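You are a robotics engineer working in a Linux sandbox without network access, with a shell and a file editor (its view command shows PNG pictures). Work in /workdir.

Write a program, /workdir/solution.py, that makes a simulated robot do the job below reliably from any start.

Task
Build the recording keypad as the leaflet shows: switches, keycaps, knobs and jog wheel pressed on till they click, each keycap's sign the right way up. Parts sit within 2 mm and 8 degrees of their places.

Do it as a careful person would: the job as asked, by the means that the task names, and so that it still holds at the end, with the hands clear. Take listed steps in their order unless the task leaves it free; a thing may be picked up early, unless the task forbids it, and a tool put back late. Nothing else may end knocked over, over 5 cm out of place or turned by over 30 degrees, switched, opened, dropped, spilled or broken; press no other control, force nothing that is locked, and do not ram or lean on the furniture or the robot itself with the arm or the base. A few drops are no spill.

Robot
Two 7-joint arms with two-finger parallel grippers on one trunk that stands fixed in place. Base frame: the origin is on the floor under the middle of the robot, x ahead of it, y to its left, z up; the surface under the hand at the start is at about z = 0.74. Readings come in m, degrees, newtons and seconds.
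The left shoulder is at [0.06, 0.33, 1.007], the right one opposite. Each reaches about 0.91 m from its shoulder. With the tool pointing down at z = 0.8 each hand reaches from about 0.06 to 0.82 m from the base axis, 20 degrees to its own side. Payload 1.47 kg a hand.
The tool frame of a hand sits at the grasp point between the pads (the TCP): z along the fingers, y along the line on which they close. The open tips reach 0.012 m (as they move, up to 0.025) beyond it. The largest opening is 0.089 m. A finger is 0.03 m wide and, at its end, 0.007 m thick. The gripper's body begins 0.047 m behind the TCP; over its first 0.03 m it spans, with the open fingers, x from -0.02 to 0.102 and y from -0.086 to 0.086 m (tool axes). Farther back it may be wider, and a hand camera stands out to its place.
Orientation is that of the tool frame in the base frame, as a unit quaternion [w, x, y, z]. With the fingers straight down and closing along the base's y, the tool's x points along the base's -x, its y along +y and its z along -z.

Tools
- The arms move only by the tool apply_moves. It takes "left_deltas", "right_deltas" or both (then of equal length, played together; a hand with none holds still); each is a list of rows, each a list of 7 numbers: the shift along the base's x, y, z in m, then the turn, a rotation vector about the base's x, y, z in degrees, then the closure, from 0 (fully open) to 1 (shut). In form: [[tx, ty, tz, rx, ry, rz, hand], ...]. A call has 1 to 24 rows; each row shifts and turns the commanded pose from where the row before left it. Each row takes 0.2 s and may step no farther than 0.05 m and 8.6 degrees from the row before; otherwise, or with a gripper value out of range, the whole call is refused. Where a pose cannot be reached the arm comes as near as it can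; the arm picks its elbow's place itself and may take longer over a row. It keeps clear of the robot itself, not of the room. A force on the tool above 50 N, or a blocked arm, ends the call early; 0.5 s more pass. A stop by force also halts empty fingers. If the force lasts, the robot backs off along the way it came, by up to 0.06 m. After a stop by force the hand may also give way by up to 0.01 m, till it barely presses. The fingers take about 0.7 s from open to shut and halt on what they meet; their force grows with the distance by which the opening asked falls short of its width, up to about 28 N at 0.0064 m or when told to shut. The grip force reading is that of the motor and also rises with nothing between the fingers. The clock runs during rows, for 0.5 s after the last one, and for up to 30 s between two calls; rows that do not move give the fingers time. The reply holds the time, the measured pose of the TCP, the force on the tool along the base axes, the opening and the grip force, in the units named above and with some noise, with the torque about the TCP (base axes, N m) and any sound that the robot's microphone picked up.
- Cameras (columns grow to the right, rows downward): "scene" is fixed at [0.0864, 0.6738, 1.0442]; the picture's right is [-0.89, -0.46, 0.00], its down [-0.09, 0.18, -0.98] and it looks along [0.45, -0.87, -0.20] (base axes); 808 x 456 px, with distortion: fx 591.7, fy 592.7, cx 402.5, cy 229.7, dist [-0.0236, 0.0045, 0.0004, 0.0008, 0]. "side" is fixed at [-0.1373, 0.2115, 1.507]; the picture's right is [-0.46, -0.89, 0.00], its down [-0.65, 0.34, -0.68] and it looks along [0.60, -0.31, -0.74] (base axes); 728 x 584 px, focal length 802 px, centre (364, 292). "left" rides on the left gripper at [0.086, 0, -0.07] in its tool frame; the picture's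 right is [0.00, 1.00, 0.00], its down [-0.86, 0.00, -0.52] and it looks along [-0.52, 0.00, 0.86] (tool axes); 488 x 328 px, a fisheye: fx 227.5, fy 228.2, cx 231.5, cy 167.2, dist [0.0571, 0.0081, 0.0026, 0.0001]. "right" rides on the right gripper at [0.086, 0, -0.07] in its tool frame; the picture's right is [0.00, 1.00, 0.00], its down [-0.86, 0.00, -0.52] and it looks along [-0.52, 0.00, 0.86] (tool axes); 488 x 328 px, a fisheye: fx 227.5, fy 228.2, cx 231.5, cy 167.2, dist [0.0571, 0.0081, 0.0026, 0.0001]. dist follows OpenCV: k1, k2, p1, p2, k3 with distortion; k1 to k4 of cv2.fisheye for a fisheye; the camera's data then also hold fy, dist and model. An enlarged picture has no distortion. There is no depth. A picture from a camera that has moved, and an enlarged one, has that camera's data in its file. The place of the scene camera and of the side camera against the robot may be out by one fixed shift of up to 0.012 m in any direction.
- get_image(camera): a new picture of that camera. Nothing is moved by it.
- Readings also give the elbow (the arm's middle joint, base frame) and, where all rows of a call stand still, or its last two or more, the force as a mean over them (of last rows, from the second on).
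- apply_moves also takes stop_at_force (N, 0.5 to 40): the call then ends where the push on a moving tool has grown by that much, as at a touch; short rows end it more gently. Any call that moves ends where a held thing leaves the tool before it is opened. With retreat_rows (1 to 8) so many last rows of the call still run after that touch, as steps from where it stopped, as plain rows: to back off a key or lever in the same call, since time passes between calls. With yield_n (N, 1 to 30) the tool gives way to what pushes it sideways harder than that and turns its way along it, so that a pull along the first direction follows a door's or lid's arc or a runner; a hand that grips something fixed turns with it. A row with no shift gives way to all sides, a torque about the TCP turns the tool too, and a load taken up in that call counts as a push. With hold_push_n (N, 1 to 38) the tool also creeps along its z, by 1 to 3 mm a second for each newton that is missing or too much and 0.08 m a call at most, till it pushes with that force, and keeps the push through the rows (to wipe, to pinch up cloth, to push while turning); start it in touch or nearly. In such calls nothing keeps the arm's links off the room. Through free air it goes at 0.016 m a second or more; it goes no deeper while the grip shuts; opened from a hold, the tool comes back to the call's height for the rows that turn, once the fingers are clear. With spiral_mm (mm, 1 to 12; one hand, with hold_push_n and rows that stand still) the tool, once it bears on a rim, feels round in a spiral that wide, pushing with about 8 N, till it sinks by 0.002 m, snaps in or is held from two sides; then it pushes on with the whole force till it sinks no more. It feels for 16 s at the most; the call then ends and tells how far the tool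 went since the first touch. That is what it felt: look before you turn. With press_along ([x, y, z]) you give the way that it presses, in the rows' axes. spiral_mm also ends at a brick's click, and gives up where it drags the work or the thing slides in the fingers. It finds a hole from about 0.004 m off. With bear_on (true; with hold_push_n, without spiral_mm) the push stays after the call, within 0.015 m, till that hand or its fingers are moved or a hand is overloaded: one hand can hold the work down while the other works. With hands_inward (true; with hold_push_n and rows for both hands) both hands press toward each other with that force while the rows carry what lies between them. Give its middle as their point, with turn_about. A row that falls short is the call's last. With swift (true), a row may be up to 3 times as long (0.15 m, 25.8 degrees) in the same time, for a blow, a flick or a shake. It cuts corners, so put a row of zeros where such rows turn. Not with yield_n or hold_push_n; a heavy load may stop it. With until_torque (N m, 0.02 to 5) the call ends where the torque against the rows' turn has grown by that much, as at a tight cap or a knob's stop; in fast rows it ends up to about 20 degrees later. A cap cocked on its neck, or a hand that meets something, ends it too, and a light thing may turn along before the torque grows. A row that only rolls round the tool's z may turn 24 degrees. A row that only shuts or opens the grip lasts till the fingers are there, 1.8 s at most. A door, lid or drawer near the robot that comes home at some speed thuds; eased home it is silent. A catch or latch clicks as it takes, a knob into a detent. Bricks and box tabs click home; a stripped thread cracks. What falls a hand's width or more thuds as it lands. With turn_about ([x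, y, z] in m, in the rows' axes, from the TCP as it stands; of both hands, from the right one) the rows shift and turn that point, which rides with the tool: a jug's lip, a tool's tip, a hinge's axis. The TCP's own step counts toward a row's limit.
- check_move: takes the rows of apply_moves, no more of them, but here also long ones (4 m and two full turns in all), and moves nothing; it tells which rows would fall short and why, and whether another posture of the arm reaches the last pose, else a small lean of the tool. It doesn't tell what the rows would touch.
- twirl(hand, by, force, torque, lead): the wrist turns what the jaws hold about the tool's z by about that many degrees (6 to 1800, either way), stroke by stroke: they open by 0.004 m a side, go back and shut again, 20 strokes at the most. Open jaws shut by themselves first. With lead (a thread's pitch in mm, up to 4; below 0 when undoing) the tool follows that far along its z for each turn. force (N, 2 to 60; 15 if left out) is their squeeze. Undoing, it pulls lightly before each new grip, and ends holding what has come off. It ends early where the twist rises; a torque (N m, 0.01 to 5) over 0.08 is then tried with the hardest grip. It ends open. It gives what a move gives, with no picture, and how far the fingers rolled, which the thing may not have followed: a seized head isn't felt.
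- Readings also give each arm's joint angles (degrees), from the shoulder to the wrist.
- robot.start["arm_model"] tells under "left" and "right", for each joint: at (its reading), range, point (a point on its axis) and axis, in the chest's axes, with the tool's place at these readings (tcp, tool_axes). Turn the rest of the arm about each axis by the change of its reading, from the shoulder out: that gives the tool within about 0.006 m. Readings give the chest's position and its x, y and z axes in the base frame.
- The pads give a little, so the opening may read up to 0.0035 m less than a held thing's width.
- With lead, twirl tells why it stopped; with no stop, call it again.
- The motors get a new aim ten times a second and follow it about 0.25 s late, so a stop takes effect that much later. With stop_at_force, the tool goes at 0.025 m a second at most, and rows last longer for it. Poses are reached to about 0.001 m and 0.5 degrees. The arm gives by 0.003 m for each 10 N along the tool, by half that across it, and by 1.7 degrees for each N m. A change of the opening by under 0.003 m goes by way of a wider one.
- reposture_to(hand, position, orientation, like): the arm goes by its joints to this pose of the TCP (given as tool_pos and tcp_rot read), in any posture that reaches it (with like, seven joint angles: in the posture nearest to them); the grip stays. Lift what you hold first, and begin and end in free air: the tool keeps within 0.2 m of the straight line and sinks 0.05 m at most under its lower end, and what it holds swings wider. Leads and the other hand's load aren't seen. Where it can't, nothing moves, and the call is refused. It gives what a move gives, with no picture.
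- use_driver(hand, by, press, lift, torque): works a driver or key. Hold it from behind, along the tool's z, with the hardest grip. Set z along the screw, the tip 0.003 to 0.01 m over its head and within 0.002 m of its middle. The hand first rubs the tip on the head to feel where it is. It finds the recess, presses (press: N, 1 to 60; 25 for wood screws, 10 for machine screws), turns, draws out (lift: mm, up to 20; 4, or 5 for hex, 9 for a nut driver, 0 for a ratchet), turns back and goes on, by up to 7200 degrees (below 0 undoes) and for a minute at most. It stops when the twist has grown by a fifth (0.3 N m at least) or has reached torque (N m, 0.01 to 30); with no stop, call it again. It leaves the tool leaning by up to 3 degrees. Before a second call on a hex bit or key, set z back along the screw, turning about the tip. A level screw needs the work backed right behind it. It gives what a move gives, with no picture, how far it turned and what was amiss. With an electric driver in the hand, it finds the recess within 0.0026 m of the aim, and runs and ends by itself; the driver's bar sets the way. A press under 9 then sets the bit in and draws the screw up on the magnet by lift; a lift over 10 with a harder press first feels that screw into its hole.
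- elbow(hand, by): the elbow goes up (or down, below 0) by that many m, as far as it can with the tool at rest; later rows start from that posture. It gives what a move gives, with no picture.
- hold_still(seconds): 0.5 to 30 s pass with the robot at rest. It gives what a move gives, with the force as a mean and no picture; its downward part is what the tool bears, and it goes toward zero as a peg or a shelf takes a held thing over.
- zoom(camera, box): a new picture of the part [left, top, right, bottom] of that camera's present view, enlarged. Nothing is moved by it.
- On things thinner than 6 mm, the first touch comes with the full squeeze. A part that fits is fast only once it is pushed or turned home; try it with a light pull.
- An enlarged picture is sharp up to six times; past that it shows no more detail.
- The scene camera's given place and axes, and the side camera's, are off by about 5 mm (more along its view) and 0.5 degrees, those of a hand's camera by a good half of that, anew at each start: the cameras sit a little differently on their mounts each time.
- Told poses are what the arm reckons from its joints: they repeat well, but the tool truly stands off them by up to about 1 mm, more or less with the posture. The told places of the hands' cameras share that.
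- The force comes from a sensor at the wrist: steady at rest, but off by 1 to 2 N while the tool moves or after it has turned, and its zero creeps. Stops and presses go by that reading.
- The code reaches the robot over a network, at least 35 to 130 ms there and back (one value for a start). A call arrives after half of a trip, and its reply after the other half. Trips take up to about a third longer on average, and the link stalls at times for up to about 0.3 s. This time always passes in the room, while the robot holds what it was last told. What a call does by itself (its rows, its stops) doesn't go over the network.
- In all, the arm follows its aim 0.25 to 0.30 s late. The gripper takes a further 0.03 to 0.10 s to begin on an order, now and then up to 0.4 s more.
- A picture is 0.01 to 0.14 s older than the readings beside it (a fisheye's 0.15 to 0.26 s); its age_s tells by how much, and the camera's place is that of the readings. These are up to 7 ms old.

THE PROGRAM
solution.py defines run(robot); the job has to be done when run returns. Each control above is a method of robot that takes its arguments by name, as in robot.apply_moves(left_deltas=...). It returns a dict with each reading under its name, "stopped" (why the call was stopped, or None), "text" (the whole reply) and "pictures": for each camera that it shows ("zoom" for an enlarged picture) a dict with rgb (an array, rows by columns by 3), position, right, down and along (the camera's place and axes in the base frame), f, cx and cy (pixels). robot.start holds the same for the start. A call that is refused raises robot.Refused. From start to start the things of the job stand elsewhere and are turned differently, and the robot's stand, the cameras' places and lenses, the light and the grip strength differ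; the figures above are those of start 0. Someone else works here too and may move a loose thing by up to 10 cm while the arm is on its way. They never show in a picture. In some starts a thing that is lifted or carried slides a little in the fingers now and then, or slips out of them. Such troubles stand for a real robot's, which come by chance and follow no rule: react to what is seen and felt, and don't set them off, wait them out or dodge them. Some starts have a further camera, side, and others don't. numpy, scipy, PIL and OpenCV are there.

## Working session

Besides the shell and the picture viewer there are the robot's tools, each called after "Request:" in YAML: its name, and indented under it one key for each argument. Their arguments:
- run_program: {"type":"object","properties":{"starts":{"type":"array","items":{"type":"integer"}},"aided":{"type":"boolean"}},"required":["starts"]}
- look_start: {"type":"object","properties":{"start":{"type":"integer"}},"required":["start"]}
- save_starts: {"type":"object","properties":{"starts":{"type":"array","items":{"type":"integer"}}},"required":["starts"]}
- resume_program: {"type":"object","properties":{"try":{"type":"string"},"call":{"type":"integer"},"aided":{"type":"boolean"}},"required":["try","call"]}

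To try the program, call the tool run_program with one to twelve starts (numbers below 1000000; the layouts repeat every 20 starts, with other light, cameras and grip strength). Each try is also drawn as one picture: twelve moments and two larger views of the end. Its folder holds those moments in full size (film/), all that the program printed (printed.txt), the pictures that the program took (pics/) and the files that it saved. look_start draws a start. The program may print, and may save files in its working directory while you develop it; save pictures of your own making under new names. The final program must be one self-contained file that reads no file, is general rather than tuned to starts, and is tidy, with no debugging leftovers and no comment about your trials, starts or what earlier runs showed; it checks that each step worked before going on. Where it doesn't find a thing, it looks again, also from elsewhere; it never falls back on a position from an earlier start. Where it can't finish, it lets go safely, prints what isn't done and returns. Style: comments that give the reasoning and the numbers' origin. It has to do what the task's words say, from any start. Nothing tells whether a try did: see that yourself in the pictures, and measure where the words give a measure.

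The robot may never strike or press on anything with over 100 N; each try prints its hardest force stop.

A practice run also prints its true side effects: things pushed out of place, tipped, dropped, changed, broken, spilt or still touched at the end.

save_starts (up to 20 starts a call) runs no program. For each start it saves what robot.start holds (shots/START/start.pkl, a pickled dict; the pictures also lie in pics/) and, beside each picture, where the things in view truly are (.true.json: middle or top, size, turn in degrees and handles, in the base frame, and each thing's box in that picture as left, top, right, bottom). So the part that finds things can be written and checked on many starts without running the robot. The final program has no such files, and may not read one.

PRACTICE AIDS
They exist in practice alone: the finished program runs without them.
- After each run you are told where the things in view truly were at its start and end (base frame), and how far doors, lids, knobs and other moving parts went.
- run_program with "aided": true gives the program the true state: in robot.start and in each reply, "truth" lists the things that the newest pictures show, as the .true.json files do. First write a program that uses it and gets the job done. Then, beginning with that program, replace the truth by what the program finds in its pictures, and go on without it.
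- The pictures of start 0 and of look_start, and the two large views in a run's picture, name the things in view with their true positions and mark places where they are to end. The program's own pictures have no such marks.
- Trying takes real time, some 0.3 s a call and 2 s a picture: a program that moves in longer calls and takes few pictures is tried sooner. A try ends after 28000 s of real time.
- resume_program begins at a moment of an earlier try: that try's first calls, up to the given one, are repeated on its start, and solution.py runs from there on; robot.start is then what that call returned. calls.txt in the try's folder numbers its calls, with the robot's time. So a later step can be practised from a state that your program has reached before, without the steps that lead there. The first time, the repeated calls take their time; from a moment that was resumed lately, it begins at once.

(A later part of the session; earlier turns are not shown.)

```bash
cd /workdir; cat dev/p3_arm.py
```

```text
from p1_geometry import *  # DEV

# ---------------------------------------------------------------------------
# The arms
# ---------------------------------------------------------------------------

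FULL_GAP = 88.8
SHOULDER = np.array([60.0, 330.0, 1007.0])      # the left one


def tool_pose(position, yaw, lean=0.0):
    """Fingers down, the camera on the side yaw; lean raises the camera by a turn about the closing axis."""
    return pose(position, turn(0, 0, yaw) @ np.diag([1.0, -1.0, -1.0]) @ turn(0, lean, 0))


def tool_yaw(tool):
    return heading(tool[:3, 1]) + 90


def finger_length(gap):
    """How far the tips reach past the TCP: they swing on 55 mm links, from 12 (open) to 25 mm."""
    return 12 + np.sqrt(55 ** 2 - (gap / 2 - 8.9) ** 2) - np.sqrt(55 ** 2 - (FULL_GAP / 2 - 8.9) ** 2)


def fingers(gap):
    """The two fingers in the tool frame, drawn a little stout: pads 30 mm wide with a rib behind."""
    tip, shape = finger_length(gap), Shape()
    for side in (-1, 1):
        def slab(width, thickness, z):
            return rectangle(width, thickness, z) + [0, side * (gap + thickness) / 2, 0]
        shape += block('black', slab(31, 6.5, tip + 0.3), slab(31, 9, tip - 38), step=10)
        shape += block('black', slab(17, 12, tip - 7), slab(17, 30, tip - 60), step=10)
    return shape


def hand_points(gap):
    """Points over the hand's outside, in the tool frame, to test for room."""
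    tip = finger_length(gap)
    half = np.concatenate([
        grid(np.linspace(-15, 15, 7), [gap / 2, gap / 2 + 6], [tip, tip - 20]),                 # pads
        grid([-8, 8], [gap / 2 + 12], [tip - 8]), grid([-8, 8], [gap / 2 + 16], [tip - 25]),    # ribs
        grid([-13, 13], [gap / 2 + 28], [tip - 45]), grid([-20, 0, 20], [25, 45, gap / 2 + 48], [-47]),
        grid(np.linspace(-20, 107, 9), [8, 25], [-46]), grid([107], [8, 25], [-70, -95]),       # body, camera
        grid([-62], [8, 25], [-85, -110, -135]), grid([-45, 0, 45], [15, 50], [-85, -135, -185, -235])])
    return np.r_[half, half * [1, -1, 1]]


class Trouble(Exception):
    """A step did not go as planned."""


class Arm:
    def __init__(self, robot, side):
        self.robot, self.side = robot, side
        self.sign = 1 if side == 'left' else -1
        self.shoulder = SHOULDER * [1, self.sign, 1]
        self.closure = 0.0
        self.wood = None                    # the table's colour as this arm's camera renders it
        self.load = None                    # the Part that it holds, placed in the tool frame
        self.parked = self.calibrated = False
        self.failures = []                  # poses that it did not reach, and how far round each counts
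        self.read(robot.start)
        self.lens = robot.start['pictures'][side]
        self.told_mount = inverse(self.tool) @ pose(np.multiply(self.lens['position'], 1e3),
                                                    self.axes_of(self.lens))
        self.mount = self.told_mount

    @staticmethod
    def axes_of(picture):
        axes = np.transpose([picture['right'], picture['down'], picture['along']])
        return Rotation.from_matrix(axes).as_matrix()

    def read(self, reply):
        w, x, y, z = reply[self.side + '_tcp_rot']
        self.tool = pose(np.multiply(reply[self.side + '_tool_pos'], 1e3),
                         Rotation.from_quat([x, y, z, w]).as_matrix())
        self.gap = reply[self.side + '_finger_gap'] * 1e3
        self.force = np.array(reply[self.side + '_ft_force'])
        self.joints = np.array(reply[self.side + '_joint angles'])
        self.stopped = reply['stopped']
        self.clicked = any(line.startswith('heard') and ('snap' in line or 'click' in line)
                           for line in reply['text'].splitlines())

    @property
    def position(self):
        return self.tool[:3, 3]

    def twist(self, tool):
        """About what the last joint reads there: the camera's side against the line from the shoulder."""
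        return wrap(tool_yaw(tool) - heading(tool[:3, 3] - self.shoulder))

    def effort(self, tool):
        """A small cost for the time it takes to get there, so that needless turns and changes of arm are left out."""
        return 1.5 if self.parked else abs(self.twist(tool) - self.twist(self.tool)) / 200

    def outside(self):
        """Points over the hand and its load, in the tool frame."""
        return np.r_[hand_points(self.gap), self.load.corners[::3] if self.load else np.zeros((0, 3))]

    def failures_at(self, tool):
        return sum(np.linalg.norm(tool[:3, 3] - other[:3, 3]) < radius
                   and abs(wrap(tool_yaw(tool) - tool_yaw(other))) < radius + 10
                   for other, radius in self.failures)

    def command(self, control, **arguments):
        try:
            return control(**arguments)
        except self.robot.Refused as refusal:
            raise Trouble(str(refusal)) from refusal

    def play(self, rows, **options):
        """Run rows of shifts and turns with the present closure; False if they were stopped."""
        rows = [[*(float(v) / 1e3 for v in row[:3]), *map(float, row[3:]), self.closure] for row in rows]
        for first in range(0, len(rows), 24):
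            self.read(self.command(self.robot.apply_moves, **{self.side + '_deltas': rows[first:first + 24]},
                                   **options))
            if self.stopped:
                return False
        return True

    def route(self, targets, step):
        """Poses from here on straight lines through the targets, at most step mm and 8 degrees apart."""
        poses, twist = [self.tool], self.sign * self.joints[6]
        for target in targets:
            here, shift = poses[-1], target[:3, 3] - poses[-1][:3, 3]
            # Of the two ways round, take the one that keeps the last joint off its stops.
            yaw = (self.twist(target) - twist
                   + wrap(heading(target[:3, 3] - self.shoulder) - heading(here[:3, 3] - self.shoulder)))
            direct = wrap(tool_yaw(target) - tool_yaw(here))
            yaw = direct if np.linalg.norm(shift[:2]) < 20 and abs(direct) < 10 else yaw + wrap(direct - yaw)
            twist += yaw - wrap(heading(target[:3, 3] - self.shoulder) - heading(here[:3, 3] - self.shoulder))
            tilt = rotation_vector(here[:3, :3].T @ turn(0, 0, -yaw) @ target[:3, :3])
            count = int(np.ceil(max(np.linalg.norm(shift) / step, np.hypot(yaw, np.linalg.norm(tilt)) / 8, 1)))
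            poses += [pose(here[:3, 3] + share * shift, turn(0, 0, share * yaw) @ here[:3, :3] @ turn(share * tilt))
                      for share in np.arange(1, count + 1) / count]
        return poses

    def move(self, *targets, step=45.0, **options):
        poses = self.route(targets, step)
        rows = np.array([[*(b - a)[:3, 3], *rotation_vector(b[:3, :3] @ a[:3, :3].T)]
                         for a, b in zip(poses, poses[1:])])
        # The wrist sticks at turns of under a degree, and then they only throw the tip aside.
        rows[:, 3:] *= np.linalg.norm(rows[:, 3:], axis=1).sum() > 0.8
        return self.play(rows, **options)

    def go(self, *targets, step=45.0):
        """A move through free air, which has to arrive."""
        if not self.move(*targets, step=step):
            raise Trouble(self.stopped)
        if np.linalg.norm(self.position - targets[-1][:3, 3]) > 4:
            self.failures.append((pose((*targets[-1][:2, 3], 780), targets[-1][:3, :3]), 40))
            raise Trouble('the arm fell short')

    def descend(self, target):
        """Go down to target slowly enough to stop at a touch, which means that something is amiss."""
        if not self.move(target, step=5, stop_at_force=4) or self.position[2] > target[2, 3] + 1.6:
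            self.failures.append((target, 5))
            raise Trouble('the hand met something on its way down')

    def aim(self, point, place, heights):
        """Bring a point in the tool frame over place, on the way down through the heights above it.

        The joints' friction leaves the hand up to 1 mm aside, by the way that it last
        went. So the error is taken out while it sinks, as it will when it presses.
        """
        for height in heights:
            shift = place + height * UP - apply(self.tool, point)
            if height < heights[0] and np.linalg.norm(shift[:2]) < 0.25:
                break
            if not self.play([[*shift * [0.8, 0.8, 1], 0, 0, 0]]):
                raise Trouble(self.stopped)

    def set_gap(self, gap):
        self.closure = float(np.clip(1 - gap / FULL_GAP, 0, 1))

    def grip(self, gap):
        self.set_gap(gap)
        self.play([np.zeros(6)])

    def reposture(self, target):
        """Go to target with the elbow straight up."""
        x, y, z, w = Rotation.from_matrix(target[:3, :3]).as_quat()
        like = [-self.sign * heading(target[:3, 3] - self.shoulder), 0, 0, 120, 0, 60,
                self.sign * self.twist(target)]
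        try:
            self.read(self.robot.reposture_to(hand=self.side, position=(target[:3, 3] / 1e3).tolist(),
                                              orientation=[float(v) for v in (w, x, y, z)],
                                              like=[float(v) for v in like]))
        except self.robot.Refused:
            self.move(target)

    def zoom(self, box):
        reply = self.command(self.robot.zoom, camera=self.side, box=[int(round(b)) for b in box])
        picture = reply['pictures']['zoom']
        # The picture's axes are told more finely than the tool's quaternion.
        return View(picture, pose(self.position, self.axes_of(picture) @ self.told_mount[:3, :3].T), self)

    def look(self, centre, radius):
        """An enlarged picture of the ball of this radius round centre."""
        ball = centre + radius * np.r_[np.eye(3), -np.eye(3)] @ (self.tool @ self.mount)[:3, :3].T
        local = apply(inverse(self.tool @ self.mount), ball)
        angle = np.arctan2(np.hypot(local[:, 0], local[:, 1]), local[:, 2])
        bent = angle * np.polyval([*self.lens['dist'][::-1], 1], angle ** 2)      # cv2.fisheye's model
        pixels = (unit(local[:, :2]) * bent[:, None] * [self.lens['f'], self.lens['fy']]
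                  + [self.lens['cx'], self.lens['cy']])
        size = np.array(self.lens['rgb'].shape[1::-1])
        return self.zoom(np.r_[pixels.min(0).clip(0, size - 40), pixels.max(0).clip(40, size)])
```

```bash
cd /workdir; cat dev/p4_table.py
```

```text
from p2_parts import *  # DEV

# ---------------------------------------------------------------------------
# What is on the table
# ---------------------------------------------------------------------------

CASE_SURE = 0.45                                    # the case agrees with a picture by 0.6 to 0.9
CELL = 2.5                                          # maps of the table have cells of this size
MAP_X, MAP_Y = np.arange(150, 950, CELL), np.arange(-700, 700, CELL)
MAP_POINTS = grid(MAP_X, MAP_Y, [0]).reshape(len(MAP_X), len(MAP_Y), 3)


def cells(points):
    """Row and column in a map for each point."""
    index = np.round((np.asarray(points)[..., :2] - [MAP_X[0], MAP_Y[0]]) / CELL).astype(int)
    return index[..., 0].clip(0, len(MAP_X) - 1), index[..., 1].clip(0, len(MAP_Y) - 1)


def footprint(points, margin=0.0):
    """The cells inside the points' outline, or within margin of it."""
    mask = np.zeros(MAP_POINTS.shape[:2], np.uint8)
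    hull = cv2.convexHull(np.transpose(cells(points)[::-1]).astype(np.int32))
    cv2.fillConvexPoly(mask, hull, 1)
    return cv2.polylines(mask, [hull], True, 1, 1 + round(2 * margin / CELL)).astype(bool)


def colour_maps(views, colour, z):
    """For each view a map of the colour at height z, masked where the view does not reach."""
    maps = np.ma.masked_all((len(views), *MAP_POINTS.shape[:2]), np.float32)
    for layer, view in zip(maps, views):
        rows, columns = cells(view.on_level(grid([0, view.size[0]], [0, view.size[1]]), z))
        window = np.s_[rows.min():rows.max() + 1, columns.min():columns.max() + 1]
        pixels = view.project(MAP_POINTS[window] + z * UP)
        layer[window] = np.ma.array(likeness(view, pixels, colour), mask=~view.holds(pixels))
    return maps


def wide_patches(mask):
    """A mask for each connected patch of over 40 square cm, which is half the tray."""
    patches, _ = ndimage.label(mask)
    return [patches == number + 1 for number in np.flatnonzero(np.bincount(patches.ravel())[1:] * CELL ** 2 > 4000)]


def near(point, places, distance):
    return any(np.linalg.norm((point - place)[:2]) < distance for place in places)


def peaks(values, apart, least):
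    """The map's local maxima, apart mm from each other, highest first."""
    top = (values == ndimage.maximum_filter(values, 2 * int(apart / CELL) + 1)) & (values > least)
    return MAP_POINTS[top][np.argsort(-values[top])]


def best_views(views, point):
    """For each place of the camera, the nearest first, a view that shows all round the point."""
    chosen = []
    for view in sorted(views, key=lambda view: np.linalg.norm(view.project(point) - view.size / 2)):
        if (view.holds(view.project(point), 12 * view.pixels_per_mm(point))
                and all(np.linalg.norm(view.eye - other.eye) > 20 for other in chosen)):
            chosen.append(view)
    return sorted(chosen, key=lambda view: np.linalg.norm(view.eye - point))


class Part:
    def __init__(self, kind, frame, score=1.0):
        self.kind, self.frame, self.score = kind, frame, score

    @property
    def middle(self):
        return apply(self.frame, self.kind.middle)

    @property
    def upright(self):
        return tilt_of(self.frame) < 20

    @property
    def corners(self):
        return apply(self.frame, self.kind.body.corners)


class Table:
    """What is believed to stand where: the case, the loose parts, and the height of all the rest."""

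    def __init__(self):
        self.slots = leaflet_slots()
        self.case, self.parts = None, []
        self.doubted = []                   # (kind, place) where a close look showed no such part
        self.wood = self.tray = self.bare = self.clutter = None         # maps

    def case_shape(self):
        return sum((slot.kind.shape.at(slot.frame) if slot.filled else slot.bare for slot in self.slots), CASE_BODY)

    def fit_case(self, view, frame, radius, cover=Shape()):
        """(agreement, frame) of the case in one view, sought within radius mm of frame."""
        shape = self.case_shape()
        if radius > 2:
            for _, frame in slide_into_place(view, shape, [frame], radius, 1.2, cover):
                frame = view.fit(shape, frame, np.array([3, 3, 3, 0, 0, 2]), 3.0, cover)
        frame = view.fit(shape, frame, np.array([2, 2, 2, 0.05, 0.05, 1]), 1.5, cover)
        return view.agreement(shape.at(frame), cover), frame

    def find_case(self, views, cover=Shape()):
        """Look for a grey rectangle with something else round it, and try the case there both ways."""
        grey = colour_maps(views, 'grey', PLATE).mean(0)
        grey = (grey - 0.3).filled(0).astype(np.float32)
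        offsets = grid(*[np.arange(-56, 57) * CELL] * 2, [0])
        guesses = []
        for yaw in range(0, 180, 4):
            outside = (abs(offsets @ turn(0, 0, yaw))[:, :2] - [98, 70]).max(1).reshape(113, 113)
            inner, outer = (-20 < outside) & (outside < 0), (0 < outside) & (outside < 15)
            scores = cv2.filter2D(grey, -1, inner / inner.sum() - outer / outer.sum())
            guesses += [(scores[cells(point)], *point[:2], yaw) for point in peaks(scores, 50, 0.1)[:3]]
        fits, tried = [(0.0, None)], []
        for _, x, y, yaw in sorted(guesses, reverse=True):
            if len(tried) < 4 and all(np.hypot(x - a, y - b) > 30 or abs(wrap(yaw - c, 180)) > 10 for a, b, c in tried):
                tried.append((x, y, yaw))
                for frame in level_pose(x, y, PLATE, yaw), level_pose(x, y, PLATE, yaw + 180):
                    fits += [self.fit_case(view, frame, 12, cover)
                             for view in best_views(views, apply(frame, [-35, -10, 0]))[:2]]
        score, frame = max(fits, key=lambda fit: fit[0])
        if score > CASE_SURE:
            self.case = level_pose(*frame[:2, 3], PLATE, heading(frame[:3, 0]))
        return score > CASE_SURE

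    def floors(self, point):
        """The heights that a part near this point may rest on."""
        off_case = (abs(apply(inverse(self.case), point)[:2]) - [98, 70]).max()
        on_tray = self.tray[cells(circle(12, 0, 8, point))]
        return ([TRAY_POCKET, TRAY_TOP] * bool(on_tray.any()) + [PLATE] * bool(off_case < 5)
                + [TABLE] * bool(off_case > -10 and not on_tray.all()))

    def doubts(self, kind, point):
        return sum(other is kind and near(point, [place], 15) for other, place in self.doubted)

    def map_ground(self, views):
        """Where the bare table is, and where the blue tray."""
        wood = colour_maps(views, 'wood', TABLE).max(0).filled(0) > 0.5
        self.wood = np.any(wide_patches(ndimage.binary_opening(wood, iterations=2)), axis=0)
        self.tray = np.zeros_like(wood)
        for patch in wide_patches(colour_maps(views, 'blue', TRAY_TOP).mean(0).filled(0) > 0.4):
            self.tray |= footprint(MAP_POINTS[patch])

    def find_parts(self, views):
        """Try the missing kinds at each small patch of their colour that lies on wood, tray or case."""
        ground = self.wood | self.tray | footprint(CASE_BODY.at(self.case).corners, 5)
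        seated = [apply(self.case, slot.frame[:3, 3]) for slot in self.slots if slot.filled]
        missing = [slot.kind for slot in self.slots if not slot.filled]
        places = []
        for kind in dict.fromkeys(missing):
            colour = colour_maps(views, kind.colour, TABLE + 12).mean(0).filled(0)
            colour = ndimage.uniform_filter(colour, int(0.8 * kind.width / CELL) | 1)
            around = [np.roll(colour, np.round(step[:2] / CELL).astype(int), (0, 1))
                      for step in circle(2.3 * kind.width, 0, 8)]
            standing_out = colour - np.sort(around, axis=0)[-2]         # one neighbour is allowed
            places += [(kind, point) for point in peaks(standing_out, 12, 0.1) + (TABLE + 12) * UP
                       if ground[cells(circle(kind.width + 22, 0, 32, point))].mean() > 0.6
                       and not near(point, seated, 12)]
        # Most parts stand upright; the slower search for fallen ones is for what is missing then.
        found = [part for kind, point in places for part in self.try_kind(kind, point, views, kind.tilts[:1])]
        sure = self.best_set([part for part in found if part.score > SURE], missing)
        for kind, point in places:
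            if (sum(part.kind is kind for part in sure) < missing.count(kind)
                    and not near(point, [part.middle for part in sure], 10)):
                found += self.try_kind(kind, point, views, kind.tilts[1:])
        self.parts = self.best_set(found, missing)

    @staticmethod
    def best_set(found, missing):
        """The surest finds that do not overlap, and no more of a kind than are missing."""
        parts = []
        for part in sorted(found, key=lambda part: -part.score):
            if (sum(other.kind is part.kind for other in parts) < missing.count(part.kind)
                    and not any(near(part.middle, [other.middle], 0.45 * (part.kind.width + other.kind.width))
                                for other in parts)):
                parts.append(part)
        return parts

    def try_kind(self, kind, point, views, tilts):
        """A list of the one part near point, or of none.

        Tall things and the leaflet's drawings can pass for a part from one
        place, but from a second they show up somewhere else.
        """
        views = best_views(views, point)[:2]
        for view in views:
            score, frame = locate(view, kind, point, tilts, self.floors(point), 8)
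            if score > LIKELY:
                for other in views:
                    if other is not view:
                        shifted = other.fit(kind.shape, frame, np.array([1.5, 1.5, 0, 0, 0, 0]), 2.0)
                        score = 0.6 * score + 0.4 * merit(other, kind, shifted, Shape())
                return [Part(kind, frame, score * 0.6 ** self.doubts(kind, point))] if score > LIKELY else []
        return []

    def map_clutter(self):
        """Heights of all that is neither part nor case, judged from where no view saw bare wood."""
        wood = self.wood
        self.bare = wood | footprint(CASE_BODY.at(self.case).corners, 5)
        for part in self.parts:
            self.bare |= footprint(part.corners, 5)
        # The leaflets stand in a line where the wood ends. They lean back at 60 degrees, up to 260 mm.
        columns = np.flatnonzero(wood.any(0))[12:-12]       # the table's sides may be a little askew
        foot = np.interp(MAP_Y, MAP_Y[columns], (wood * MAP_POINTS[..., 0]).max(0)[columns])
        behind = MAP_POINTS[..., 0] - ndimage.minimum_filter(foot, 5)
        leaflets = (behind > 0) * np.minimum(5 + 1.85 * behind, 260)
        taken = ~self.bare & ~self.tray & footprint(MAP_POINTS[wood]) & (behind < 0)
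        # The holes are filled because the microphone's stem has the colour of wood.
        taken = ndimage.binary_fill_holes(ndimage.binary_closing(ndimage.binary_opening(taken), iterations=4))
        things, count = ndimage.label(taken)
        radius = ndimage.maximum(ndimage.distance_transform_edt(taken) * CELL, things, np.arange(count + 1))
        # Any other thing counts as twice as tall as it is wide.
        self.clutter = np.max([leaflets, np.minimum(4 * radius, 200)[things] * taken,
                               (TRAY_TOP - TABLE) * self.tray], axis=0)

    def heights(self, without=None, case=True):
        """A map of how high things reach."""
        heights = TABLE + self.clutter
        things = [part.corners for part in self.parts if part is not without]
        for corners in things + [corners for _, corners, _ in self.case_shape().at(self.case).blocks if case]:
            covered = footprint(corners)
            heights[covered] = heights[covered].clip(corners[:, 2].max())
        return heights
```

```bash
cd /workdir; cat dev/p5_plan.py
```

```text
from p3_arm import *  # DEV
from p4_table import *  # DEV

# ---------------------------------------------------------------------------
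# Choosing how to move a part
# ---------------------------------------------------------------------------

SLACK = 7                       # the jaws open this much wider than the part that they go for
LEAN_LOW, LEAN_HIGH = -34, 62   # beyond these the camera or the wrist would touch the table
EASY = 5                        # a plan that costs more is weighed against moving the part first


def spins(step):
    return [level_pose(0, 0, 0, yaw) for yaw in range(0, 360, step)]


def lean_of(tool):
    return np.degrees(np.arctan2(tool[2, 0], -tool[2, 2]))


def lowest(frame, points):
    return apply(frame, points)[:, 2].min()


class Plan:
    """An arm takes the part at the tool pose pick and brings it to the frame goal.

    held is the part's frame in the tool frame; seating tells if goal is its slot.
    """

    def __init__(self, cost, arm=None, pick=None, held=None, goal=None, seating=False):
        self.cost, self.arm, self.pick = cost, arm, pick
        self.held, self.goal, self.seating = held, goal, seating

    def __lt__(self, other):
        return self.cost < other.cost


class Planner:
    """Weighs the ways to bring one part to its slot, or a move nearer to it."""

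    def __init__(self, table, arms, part, slot=None):
        self.table, self.arms, self.kind, self.slot = table, arms, part.kind, slot
        self.hand = hand_points(self.kind.width + SLACK)
        self.around = self.with_margins(table.heights(without=part))
        self.beside_case = self.with_margins(table.heights(without=part, case=False))
        self.spots = self.free_spots(part)
        self.known_strains, self.known_holds = {}, {}

    @staticmethod
    def with_margins(heights):
        """The map as it is, and with everything on it 2.5 and 5 mm wider all round."""
        return np.array([ndimage.maximum_filter(heights, size) for size in (1, 3, 5)])

    def free_spots(self, part):
        """Where the part is, and the middles of the widest bare patches that both arms reach."""
        room = ndimage.distance_transform_edt(self.table.bare & (self.around[0] < TABLE + 1)) * CELL
        x, y = MAP_POINTS[..., 0], MAP_POINTS[..., 1]
        from_far_shoulder = np.hypot(x - SHOULDER[0], abs(y) + SHOULDER[1])
        spots = [part.middle] * bool(part.corners[:, 2].min() < TABLE + 2)
        for limit in 680, 800:
            handy = (300 < x) & (x < 600) & (from_far_shoulder < limit)
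            spots += list(peaks(room * handy, 25, 0.5 * self.kind.width + 22)[:5])
        return spots

    def strain(self, arm, tool, heights):
        """What speaks against a pose: the end of the reach, the wrist's stops, things in the way."""
        key = arm.side, tool.round(1).tobytes(), heights is self.around
        if key not in self.known_strains:
            reach, twist = np.linalg.norm((tool[:3, 3] - arm.shoulder)[:2]), abs(arm.twist(tool))
            # With the tool down the arm works from 235 to 720 mm from its shoulder, and the last
            # joint to 175 degrees. A leaning tool passes a singularity unless it leans sideways.
            excess = [(reach - 680) / 12, (270 - reach) / 12, (twist - 130) / 8]
            if abs(lean_of(tool)) > 15:
                excess += [(reach - 620) / 20, (380 - reach) / 20, (twist - 100) / 5, (55 - twist) / 8]
            points = apply(tool, self.hand)
            rows, columns = cells(points)
            hits = np.sum(heights[:, rows, columns] > np.maximum(points[:, 2], TABLE + 1), axis=1)
            self.known_strains[key] = (np.sum(np.clip(excess, 0, None) ** 2) + 25 * arm.failures_at(tool)
                                       + ((hits > 0) + 0.1 * hits) @ [25, 5, 1])
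        return self.known_strains[key]

    def cheapest(self, frame, holds, goals, seating=False, then=None):
        """The best Plan over the arms, holds and goals; then(goal) is the cost still to come."""
        best = Plan(np.inf)
        to_come = [then(goal) if then else 0 for goal in goals]
        for arm, held in itertools.product(self.arms, holds):
            tool = inverse(held)
            pick = frame @ tool
            off_centre = abs(apply(held, self.kind.middle)[0])
            start = self.strain(arm, pick, self.around) + arm.effort(pick) + off_centre / 20
            for goal, later in zip(goals, to_come):
                put = goal @ tool
                # Keys stand 25 mm apart in their rows, so the fingers only fit between the rows.
                cramped = seating and self.kind.period and abs(put[:3, 1] @ self.table.case[:3, 1]) < 0.9
                if start + later < best.cost and not cramped:
                    cost = (start + later + self.strain(arm, put, self.beside_case if seating else self.around)
                            + abs(arm.twist(put) - arm.twist(pick)) / 200
                            + np.linalg.norm((put - pick)[:2, 3]) / 1000)
                    best = min(best, Plan(cost, arm, pick, held, goal, seating))
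        return best

    def top_holds(self, frame, offsets=(0,)):
        """The ways to hold the part from straight above, at so many mm from the pads' middle."""
        kind, middle = self.kind, apply(frame, self.kind.middle)
        floor = lowest(frame, kind.body.corners)
        tips = floor + kind.hold if tilt_of(frame) < 20 else max(floor + 2, middle[2] - 5)
        tcp = (*middle[:2], tips + finger_length(kind.width))
        # A part on its side is taken by the two faces that stand upright.
        step = 180 if 20 < tilt_of(frame) < 160 else 90 if kind.period else 30
        return [pose((offset, 0, 0)) @ inverse(tool_pose(tcp, heading(frame[:3, 1]) + 90 + yaw)) @ frame
                for yaw in range(0, 360, step) for offset in offsets]

    def leaning_hold(self, tilt, swing, yaw, lean):
        """The deepest hold at this lean that keeps the pads' corners off the floor at both ends."""
        kind, key = self.kind, (tilt, yaw)
        if key not in self.known_holds:
            ends = [kind.resting((0, 0), 0, 0, angle) for angle in (tilt, tilt - swing)]
            rotation = tool_pose((0, 0, 0), yaw, lean)[:3, :3].T @ ends[0][:3, :3]
            corners = grid([-15, 15], [0], [finger_length(kind.width)])
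            fall = 0 if kind is SWITCH else 2       # only a switch topples if it is let fall a little
            for depth, aside in grid(np.arange(-4, 12, 0.5), sorted(np.arange(-10, 10.1, 0.5), key=abs)):
                held = pose((aside, 0, corners[0, 2] + depth), rotation) @ pose(-kind.middle)
                before, after = (lowest(end @ inverse(held), corners) for end in ends)
                if min(before, after + fall) > 0.7:
                    break
            self.known_holds[key] = held
        return self.known_holds[key]

    def righting(self, frame, spots):
        """Turn a fallen part toward upright: take it leaning one way, put it down leaning the other."""
        tilt = round(tilt_of(frame))
        next_rest = min(rest for rest in self.kind.tilts if rest > tilt - 102 and rest != 41)
        swing = min(tilt - next_rest, LEAN_HIGH - LEAN_LOW)
        low = max(LEAN_LOW, -swing / 2)
        holds = [self.leaning_hold(tilt, swing, 0, low), self.leaning_hold(tilt, swing, 180, low + swing)]
        goals = [self.kind.resting(spot, TABLE, yaw, tilt - swing)
                 for spot in spots for yaw in range(0, 360, 20)]
        # Upside down, it can be turned over toward any side.
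        return min(self.cheapest(frame @ spin, holds, goals) for spin in spins(90 if tilt > 160 else 360))

    def direct(self, frame, spots):
        if tilt_of(frame) > 20:
            return self.righting(frame, spots)
        # The pads are 30 mm wide, so they keep 3 mm farther from a keycap that is already on.
        x, y = self.slot.frame[:2, 3]
        aside = sum(3 * np.sign(other.frame[0, 3] - x) for other in self.table.slots
                    if other.filled and other.kind.sign and near(other.frame[:3, 3], [(x, y, 0)], 30))
        holds = [held @ pose((aside, 0, 0)) for held in self.top_holds(frame)]
        goals = [self.table.case @ self.slot.frame @ spin for spin in spins(self.kind.period or 30)]
        return self.cheapest(frame, holds, goals, seating=True)

    def best(self, frame):
        """Straight on if that is easy; else it may be better to put the part elsewhere first."""
        plan = self.direct(frame, self.spots)
        if plan.cost < EASY:
            return plan
        round_part = not self.kind.period and tilt_of(frame) < 20
        x, y, _ = apply(frame, self.kind.middle)
        centred = pose((-x, -y, TABLE - lowest(frame, self.kind.body.corners))) @ frame
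        goals = [level_pose(*spot[:2], 0, yaw) @ centred for spot in self.spots
                 for yaw in range(0, 360, 90 if round_part else 45)]
        # Held off the pads' middle, a part can be taken from beside a tray or a wall.
        offsets = (0, -6, 6, -11, 11)
        return min(plan, self.cheapest(frame, self.top_holds(frame, offsets), goals, then=lambda goal: (
            3 + self.direct(goal, [apply(goal, self.kind.middle)]).cost)))
```

```bash
cd /workdir; cat dev/p6_job.py
```

```text
from p5_plan import *  # DEV
def note(*a): pass  # DEV

# ---------------------------------------------------------------------------
# The job
# ---------------------------------------------------------------------------

TRAVEL = TABLE + 57     # hand and load go this high, which clears the finished keypad's 41 mm


class Job:
    def __init__(self, robot):
        self.table = Table()
        self.arms = [Arm(robot, 'right'), Arm(robot, 'left')]
        self.surveys = 0
        self.in_doubt = True            # whether the table has to be looked over before the next move

    # -- Getting about ------------------------------------------------------

    def travel(self, arm, target):
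        """Bring hand and load over target, by the lowest, straightest way that clears the clutter."""
        for other in self.arms:
            if other is not arm:
                self.park(other)
        arm.parked = False
        points = arm.outside()
        heights = TABLE + ndimage.maximum_filter(self.table.clutter, 5)
        ways = []
        for extra, via_x in itertools.product((0, 40, 100, 200), (None, 420, 330)):
            start, end, last = (raised(tool, max(0, TRAVEL + height - lowest(tool, points)))
                                for tool, height in ((arm.tool, extra), (target, extra), (target, 0)))
            via = [pose((via_x, *(start + end)[1:3, 3] / 2), start[:3, :3])] if via_x else []
            way = [start] * bool(start[2, 3] > arm.position[2] + 2) + via + [end] * bool(extra) + [last]
            poses = np.array(arm.route(way, 12))
            swept = np.einsum('nij,kj->nki', poses[:, :3, :3], points) + poses[:, None, :3, 3]
            hits = np.sum(heights[cells(swept)] > np.maximum(swept[..., 2], TABLE + 45))
            cramped = np.sum(np.linalg.norm(poses[:, :2, 3] - arm.shoulder[:2], axis=1) < 240)
            ways.append((2 * hits + 10 * cramped + len(poses) + extra / 10, way))
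        way = min(ways, key=lambda way: way[0])[1]
        # Pictures are up to 0.26 s old, so two rows at rest come before any is taken.
        arm.go(*way, way[-1], way[-1], step=30 if arm.load else 45)

    def park(self, arm):
        """High beside the table, out of the other arm's way, with the elbow up again."""
        if not arm.parked:
            arm.move(raised(arm.tool, max(0, 1050 - arm.position[2])))
            arm.reposture(tool_pose((300, arm.sign * 520, 1070), -arm.sign * 70))
            arm.parked = True

    # -- Looking ------------------------------------------------------------

    def survey_views(self):
        """Pictures of the whole table. Each survey stands a little elsewhere, to see past things."""
        x, aside = ((500, 0), (440, 60), (560, -50))[self.surveys % 3]
        self.surveys += 1
        views = []
        for arm in self.arms:
            for other in self.arms:
                self.park(other)
            arm.parked = False
            own = []
            for y in 466, 276, 86:
                # The camera looks outward; the two boxes cover all that the fingers leave free.
                arm.move(*[tool_pose((x, arm.sign * (y + aside), 1050), -arm.sign * 90)] * 3)
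                own += [arm.zoom(box) for box in ((85, 10, 240, 175), (223, 10, 378, 175))]
            arm.wood = wood_colour(own)
            views += own
        return views

    def survey(self):
        views = self.survey_views()
        if not self.table.find_case(views):
            raise Trouble('the case was not found')
        self.table.map_ground(views)
        for arm in self.arms[::-1]:
            if not arm.calibrated:
                self.table.map_clutter()
                self.calibrate(arm)
                self.table.find_case(views)
                self.table.map_ground(views)
        self.table.find_parts(views)
        self.table.map_clutter()
        self.in_doubt = False
        note('survey', self.table.case[:3, 3], round(heading(self.table.case[:3, 0]), 1), ' '.join(f"{p.kind.name[:6]}:{p.score:.2f}@{p.middle[0]:.0f},{p.middle[1]:.0f}" + ('' if p.upright else f'/T{tilt_of(p.frame):.0f}') for p in self.table.parts))  # DEV

    def calibrate(self, arm):
        """Find how the camera really sits on the hand, from the case seen at four turns of the wrist."""
        centre = apply(self.table.case, [-35, -10, 0])
        outward = (centre - arm.shoulder) * [1, 1, 0]
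        over = centre - outward + unit(outward) * np.clip(np.linalg.norm(outward), 300, 660)
        shape, sights = self.table.case_shape(), []
        for twist, height in (-135, 100), (-45, 150), (45, 100), (135, 130):
            self.travel(arm, tool_pose(over + height * UP, heading(outward) + arm.sign * twist))
            view = arm.look(centre, 70)
            score, frame = self.table.fit_case(view, self.table.case, 20)
            if score > CASE_SURE:
                points, *edges = view.match(shape.at(frame), 2)
                sights.append((view, apply(inverse(frame), points), *edges))

        def misses(guess):
            mount = arm.told_mount @ pose(guess[:3], turn(guess[3:6]))
            case = level_pose(guess[6], guess[7], 0) @ self.table.case @ level_pose(0, 0, 0, guess[8])
            # Priors: the mount is good to 5 mm and 0.4 degrees, each told pose to 0.25 mm and 0.05.
            slips = guess[9:].reshape(-1, 6)
            result = [guess[:3] / 5, guess[3:6] / 0.4, (slips / np.repeat([0.25, 0.05], 3)).ravel()]
            for (view, points, found, across, weight), slip in zip(sights, slips):
                camera = view.tool @ pose(slip[:3], turn(slip[3:])) @ mount
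                result.append(((view.project(apply(case, points), camera) - found) * across).sum(1) * weight)
            return np.concatenate(result)

        if len(sights) < 3:
            raise Trouble('the case was not found from close by')
        best = least_squares(misses, np.zeros(9 + 6 * len(sights)), loss='soft_l1').x
        note('mount', arm.side, len(sights), best[:9], abs(best[9:]).max().round(2))  # DEV
        if abs(best[9:]).max() > 1.5:
            raise Trouble('the views of the case do not agree')
        arm.mount, arm.calibrated = arm.told_mount @ pose(best[:3], turn(best[3:6])), True

    def inspect(self, arm, part, yaw):
        """Look at a loose part from close above, if need be from two sides, and put its frame right."""
        kind, tool = part.kind, tool_pose((*part.middle[:2], TRAVEL + 33), yaw)
        arm.set_gap(kind.width + SLACK)
        for swivel in 0, -90 * np.sign(arm.twist(tool)):
            self.travel(arm, tool_pose(tool[:3, 3], yaw + swivel))
            view = arm.look(part.middle, 0.6 * kind.width + 20)
            score, frame = locate(view, kind, part.middle, kind.tilts, self.table.floors(part.middle), 14,
                                  fingers(arm.gap).at(view.tool))
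            note('inspect', kind.name, round(float(score), 2), None if frame is None else (apply(frame, kind.middle).round(1), round(heading(frame[:3, 0])), round(tilt_of(frame))))  # DEV
            # What the surveys keep coming back to, for want of anything better, is taken on less.
            if score > (SURE if self.table.doubts(kind, part.middle) < 2 else LIKELY):
                part.frame, part.score = frame, score
                return
        self.table.parts.remove(part)
        self.table.doubted.append((kind, part.middle))
        raise Trouble(f'the {kind.name} is not where it was seen')

    def check_hold(self, arm):
        """See how the load sits in the hand, and tell if it was made out.

        The pads fix all but a slide and a turn in their own plane.
        """
        kind, held = arm.load.kind, arm.load.frame
        view = arm.look(apply(arm.tool @ held, kind.middle), 0.6 * kind.width + 9)
        cover = fingers(arm.gap).at(view.tool)
        shape = (kind.shape if tilt_of(view.tool @ held) < 45 else kind.body).at(pose(-kind.middle))
        middle = held @ pose(kind.middle)
        tries = [(0, 0, (1.5, 0.2, 0.7, 0.3, 1.5, 0.4))]
        tries += [(slide, pitch, (2, 0.2, 2, 2, 6, 0.4)) for slide in (0, 3, 6) for pitch in (0, -12, 12, -25, 25)]
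        best = 0.0, None
        for slide, pitch, spread in tries:
            frame = view.tool @ pose(middle[:3, 3] + slide * UP, turn(0, pitch, 0) @ middle[:3, :3])
            frame = view.fit(shape, frame, np.array(spread), 2.0, cover, view.tool[:3, :3])
            # Only edges count, as colours fade between the fingers. A changed hold has to fit clearly better.
            score = view.agreement(shape.at(frame), cover) - 0.05 * (best[1] is not None)
            if best[1] is None or score > best[0]:
                best = score, inverse(view.tool) @ frame @ pose(-kind.middle)
            if best[0] > 0.6:
                break
        change = best[1] @ pose(kind.middle)  # DEV
        note('hold', round(float(best[0]), 2), (change[:3, 3] - middle[:3, 3]).round(1), rotation_vector(change[:3, :3] @ middle[:3, :3].T).round(1), 'gap', round(arm.gap, 1))  # DEV
        if best[0] > LIKELY:
            arm.load.frame = best[1]
        return best[0] > LIKELY

    def sight_case(self, arm, slot):
        """The case's frame as this arm sees it from where it is, the view, and what blocks it."""
        view = arm.look(apply(self.table.case, slot.frame[:3, 3]), 65)
        load = arm.load.kind.body.at(arm.load.frame) if arm.load else Shape()
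        cover = (fingers(arm.gap) + load).at(view.tool)
        for radius in 0, 10:
            score, frame = self.table.fit_case(view, self.table.case, radius, cover)
            note('case', round(score, 2), frame[:3, 3].round(1), round(heading(frame[:3, 0]), 1))  # DEV
            if score > CASE_SURE:
                self.table.case = level_pose(*frame[:2, 3], PLATE, heading(frame[:3, 0]))
                return raised(self.table.case, frame[2, 3] - PLATE), view, cover
        raise Trouble('the case is not where it was')

    def is_home(self, view, case, slot, cover):
        """Whether the view shows the slot's part within 1 mm and 4 degrees of its seat."""
        seat = case @ slot.frame
        cover = sum((other.kind.body.at(case @ other.frame) for other in self.table.slots
                     if other.filled and other is not slot and other.under is not slot), cover + CASE_BODY.at(case))
        frame = view.fit(slot.kind.shape, seat, np.array([1, 1, 0.3, 0, 0, 3 if slot.kind.period else 0]), 1.0, cover)
        score, off = merit(view, slot.kind, frame, cover), inverse(seat) @ frame
        note('home', slot.kind.name, round(float(score), 2), off[:3, 3].round(1), round(heading(off[:3, 0]), 1))  # DEV
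        return score > LIKELY and np.linalg.norm(off[:3, 3]) < 1 and abs(heading(off[:3, 0])) < 4

    # -- Handling -----------------------------------------------------------

    def pick_up(self, plan, part):
        arm, kind = plan.arm, part.kind
        self.travel(arm, plan.pick)
        arm.descend(plan.pick)
        arm.grip(0)
        note('grip', round(arm.gap, 1), (arm.position - plan.pick[:3, 3]).round(1), arm.joints.round().astype(int))  # DEV
        self.table.parts.remove(part)
        # A switch reads 15.6 mm where the pads have its flange.
        if not kind.width - 1 < arm.gap < kind.width + 2:
            raise Trouble(f'the fingers did not close on the {kind.name}')
        # The pads centre the part between them; along them it stays where it stood.
        held = plan.held.copy()
        held[[0, 2], 3] = (inverse(arm.tool) @ plan.pick @ plan.held)[[0, 2], 3]
        arm.load = Part(kind, held)

    def let_go(self, arm):
        """Take the push off, open a little, and rise clear."""
        if arm.force[2] > 2:
            arm.move(raised(arm.tool, arm.force[2] / 2.5))      # the arm gives by 1 mm for 2.5 N
        arm.grip(min(arm.gap + SLACK, FULL_GAP))
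        arm.load = None
        arm.move(*[raised(arm.tool, max(0, TRAVEL - lowest(arm.tool, arm.outside())))] * 3)

    def set_down(self, arm, goal):
        """Put the load on the table at goal."""
        kind = arm.load.kind
        self.travel(arm, goal @ inverse(arm.load.frame))
        self.check_hold(arm)
        put, middle = goal @ inverse(arm.load.frame), arm.load.middle
        lean = np.clip(lean_of(put), LEAN_LOW - 2, LEAN_HIGH + 2)
        put = tool_pose(apply(put, middle), tool_yaw(put), lean) @ pose(-middle)
        put = raised(put, TABLE - lowest(put, arm.outside()))
        arm.descend(raised(put, 4))
        arm.move(raised(put, -2), step=1, stop_at_force=1.5)
        note('down', (arm.position - put[:3, 3]).round(1), round(lean), arm.force, bool(arm.stopped))  # DEV
        self.table.parts.append(Part(kind, put @ arm.load.frame))
        self.let_go(arm)

    def seat(self, arm, slot, goal):
        """Press the load into its slot till it clicks."""
        kind = slot.kind
        on_case = inverse(self.table.case) @ goal
        for attempt in range(4):
            self.travel(arm, self.table.case @ on_case @ inverse(arm.load.frame))
            if not self.check_hold(arm):
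                raise Trouble(f'the {kind.name} is not in the fingers as expected')
            case, _, _ = self.sight_case(arm, slot)
            put = case @ on_case @ inverse(arm.load.frame)
            if (lowest(put, hand_points(arm.gap)) < case[2, 3] + 0.5 or abs(arm.load.middle[0]) > 5.5
                    or tilt_of(put) < 172):
                raise Trouble(f'the {kind.name} has slid too far in the fingers')
            foot, place = arm.load.frame[:3, 3], (case @ on_case)[:3, 3]
            arm.descend(raised(put, kind.stroke + 10))
            arm.aim(foot, place, kind.stroke + np.array([6, 4, 2.5, 1.5]))
            off = apply(arm.tool, foot) - place  # DEV
            put = raised(arm.tool, place[2] - apply(arm.tool, foot)[2])
            # It clicks at about 3 N, and from 17 N on it slides in the fingers.
            if attempt < 2:
                arm.move(raised(put, -2.5), step=2.5, stop_at_force=9)
            else:
                arm.play([np.zeros(6)], hold_push_n=12, spiral_mm=3)
            note('press', arm.clicked, off[:2].round(1), (apply(arm.tool, foot) - place).round(1), arm.force, bool(arm.stopped))  # DEV
            if not arm.clicked and arm.position[2] < put[2, 3] + 2:
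                arm.move(raised(arm.tool, -5), step=1, stop_at_force=12)
                note('press more', arm.clicked, (arm.position - put[:3, 3]).round(1), arm.force, bool(arm.stopped))  # DEV
            if arm.clicked:
                slot.filled = True
                self.let_go(arm)
                return
            arm.go(raised(arm.tool, kind.stroke + 6), step=5)
        raise Trouble(f'the {kind.name} does not go in')

    def advance(self, slot, parts):
        """Bring the handiest of the parts into the slot, or one move nearer to it."""
        def plan_for(part):
            return Planner(self.table, self.arms, part, slot).best(part.frame)

        def awkwardness(part):
            return Planner(self.table, self.arms, part, slot).direct(part.frame, [part.middle]).cost

        part = min([part for part in parts if part.upright] or parts, key=awkwardness)
        plan = plan_for(part)
        for _ in range(2):      # the arm that takes the part has to have seen it itself
            arm = plan.arm
            self.inspect(arm, part, tool_yaw(plan.pick))
            plan = plan_for(part)
            if plan.arm is arm:
                break
        note('plan', plan.arm.side, round(plan.cost, 1), 'seat' if plan.seating else 'move', plan.pick[:3, 3].round(), 'tw', round(plan.arm.twist(plan.pick)), 'lean', round(lean_of(plan.pick)), plan.goal[:3, 3].round(), round(plan.arm.twist(plan.goal @ inverse(plan.held))), apply(plan.held, part.kind.middle).round(1))  # DEV
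        self.pick_up(plan, part)
        if plan.seating:
            self.seat(plan.arm, slot, plan.goal)
            case, view, cover = self.sight_case(plan.arm, slot)
            self.is_home(view, case, slot, cover)
        else:
            self.set_down(plan.arm, plan.goal)

    def recover(self):
        """Leave the hands empty and clear, setting down what they still hold."""
        for arm in self.arms:
            for _ in range(3):
                if arm.load and arm.gap > arm.load.kind.width - 2:
                    kind, frame = arm.load.kind, arm.tool @ arm.load.frame
                    tilt = 0 if tilt_of(frame) < 50 else min(kind.tilts, key=lambda t: abs(t - tilt_of(frame)))
                    planner = Planner(self.table, [arm], Part(kind, frame))
                    goals = [kind.resting(spot, TABLE, yaw, tilt)
                             for spot in planner.spots for yaw in range(0, 360, 30)]
                    try:
                        self.set_down(arm, planner.cheapest(frame, [arm.load.frame], goals).goal)
                    except Trouble as trouble:
                        note('TROUBLE in recover', trouble)  # DEV
                        continue
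            if not arm.parked:
                self.let_go(arm)

    def fill(self, slot):
        """Work on one slot till it is filled, or till three surveys in a row show nothing for it."""
        vain_surveys = 0
        for _ in range(16):
            parts = [part for part in self.table.parts if part.kind is slot.kind]
            try:
                if parts and not self.in_doubt:
                    vain_surveys = 0
                    self.advance(slot, parts)
                elif vain_surveys < 3:
                    vain_surveys += 1
                    self.survey()
            except Trouble as trouble:
                note('TROUBLE', trouble)  # DEV
                self.in_doubt = True
                self.recover()
            if slot.filled:
                return

    def build(self):
        for slot in self.table.slots:
            if slot.under is None or slot.under.filled:
                self.fill(slot)
        for arm in self.arms:
            self.park(arm)


def run(robot):
    job = Job(robot)
    job.build()
    print('not done:', [slot.kind.name for slot in job.table.slots if not slot.filled])
```

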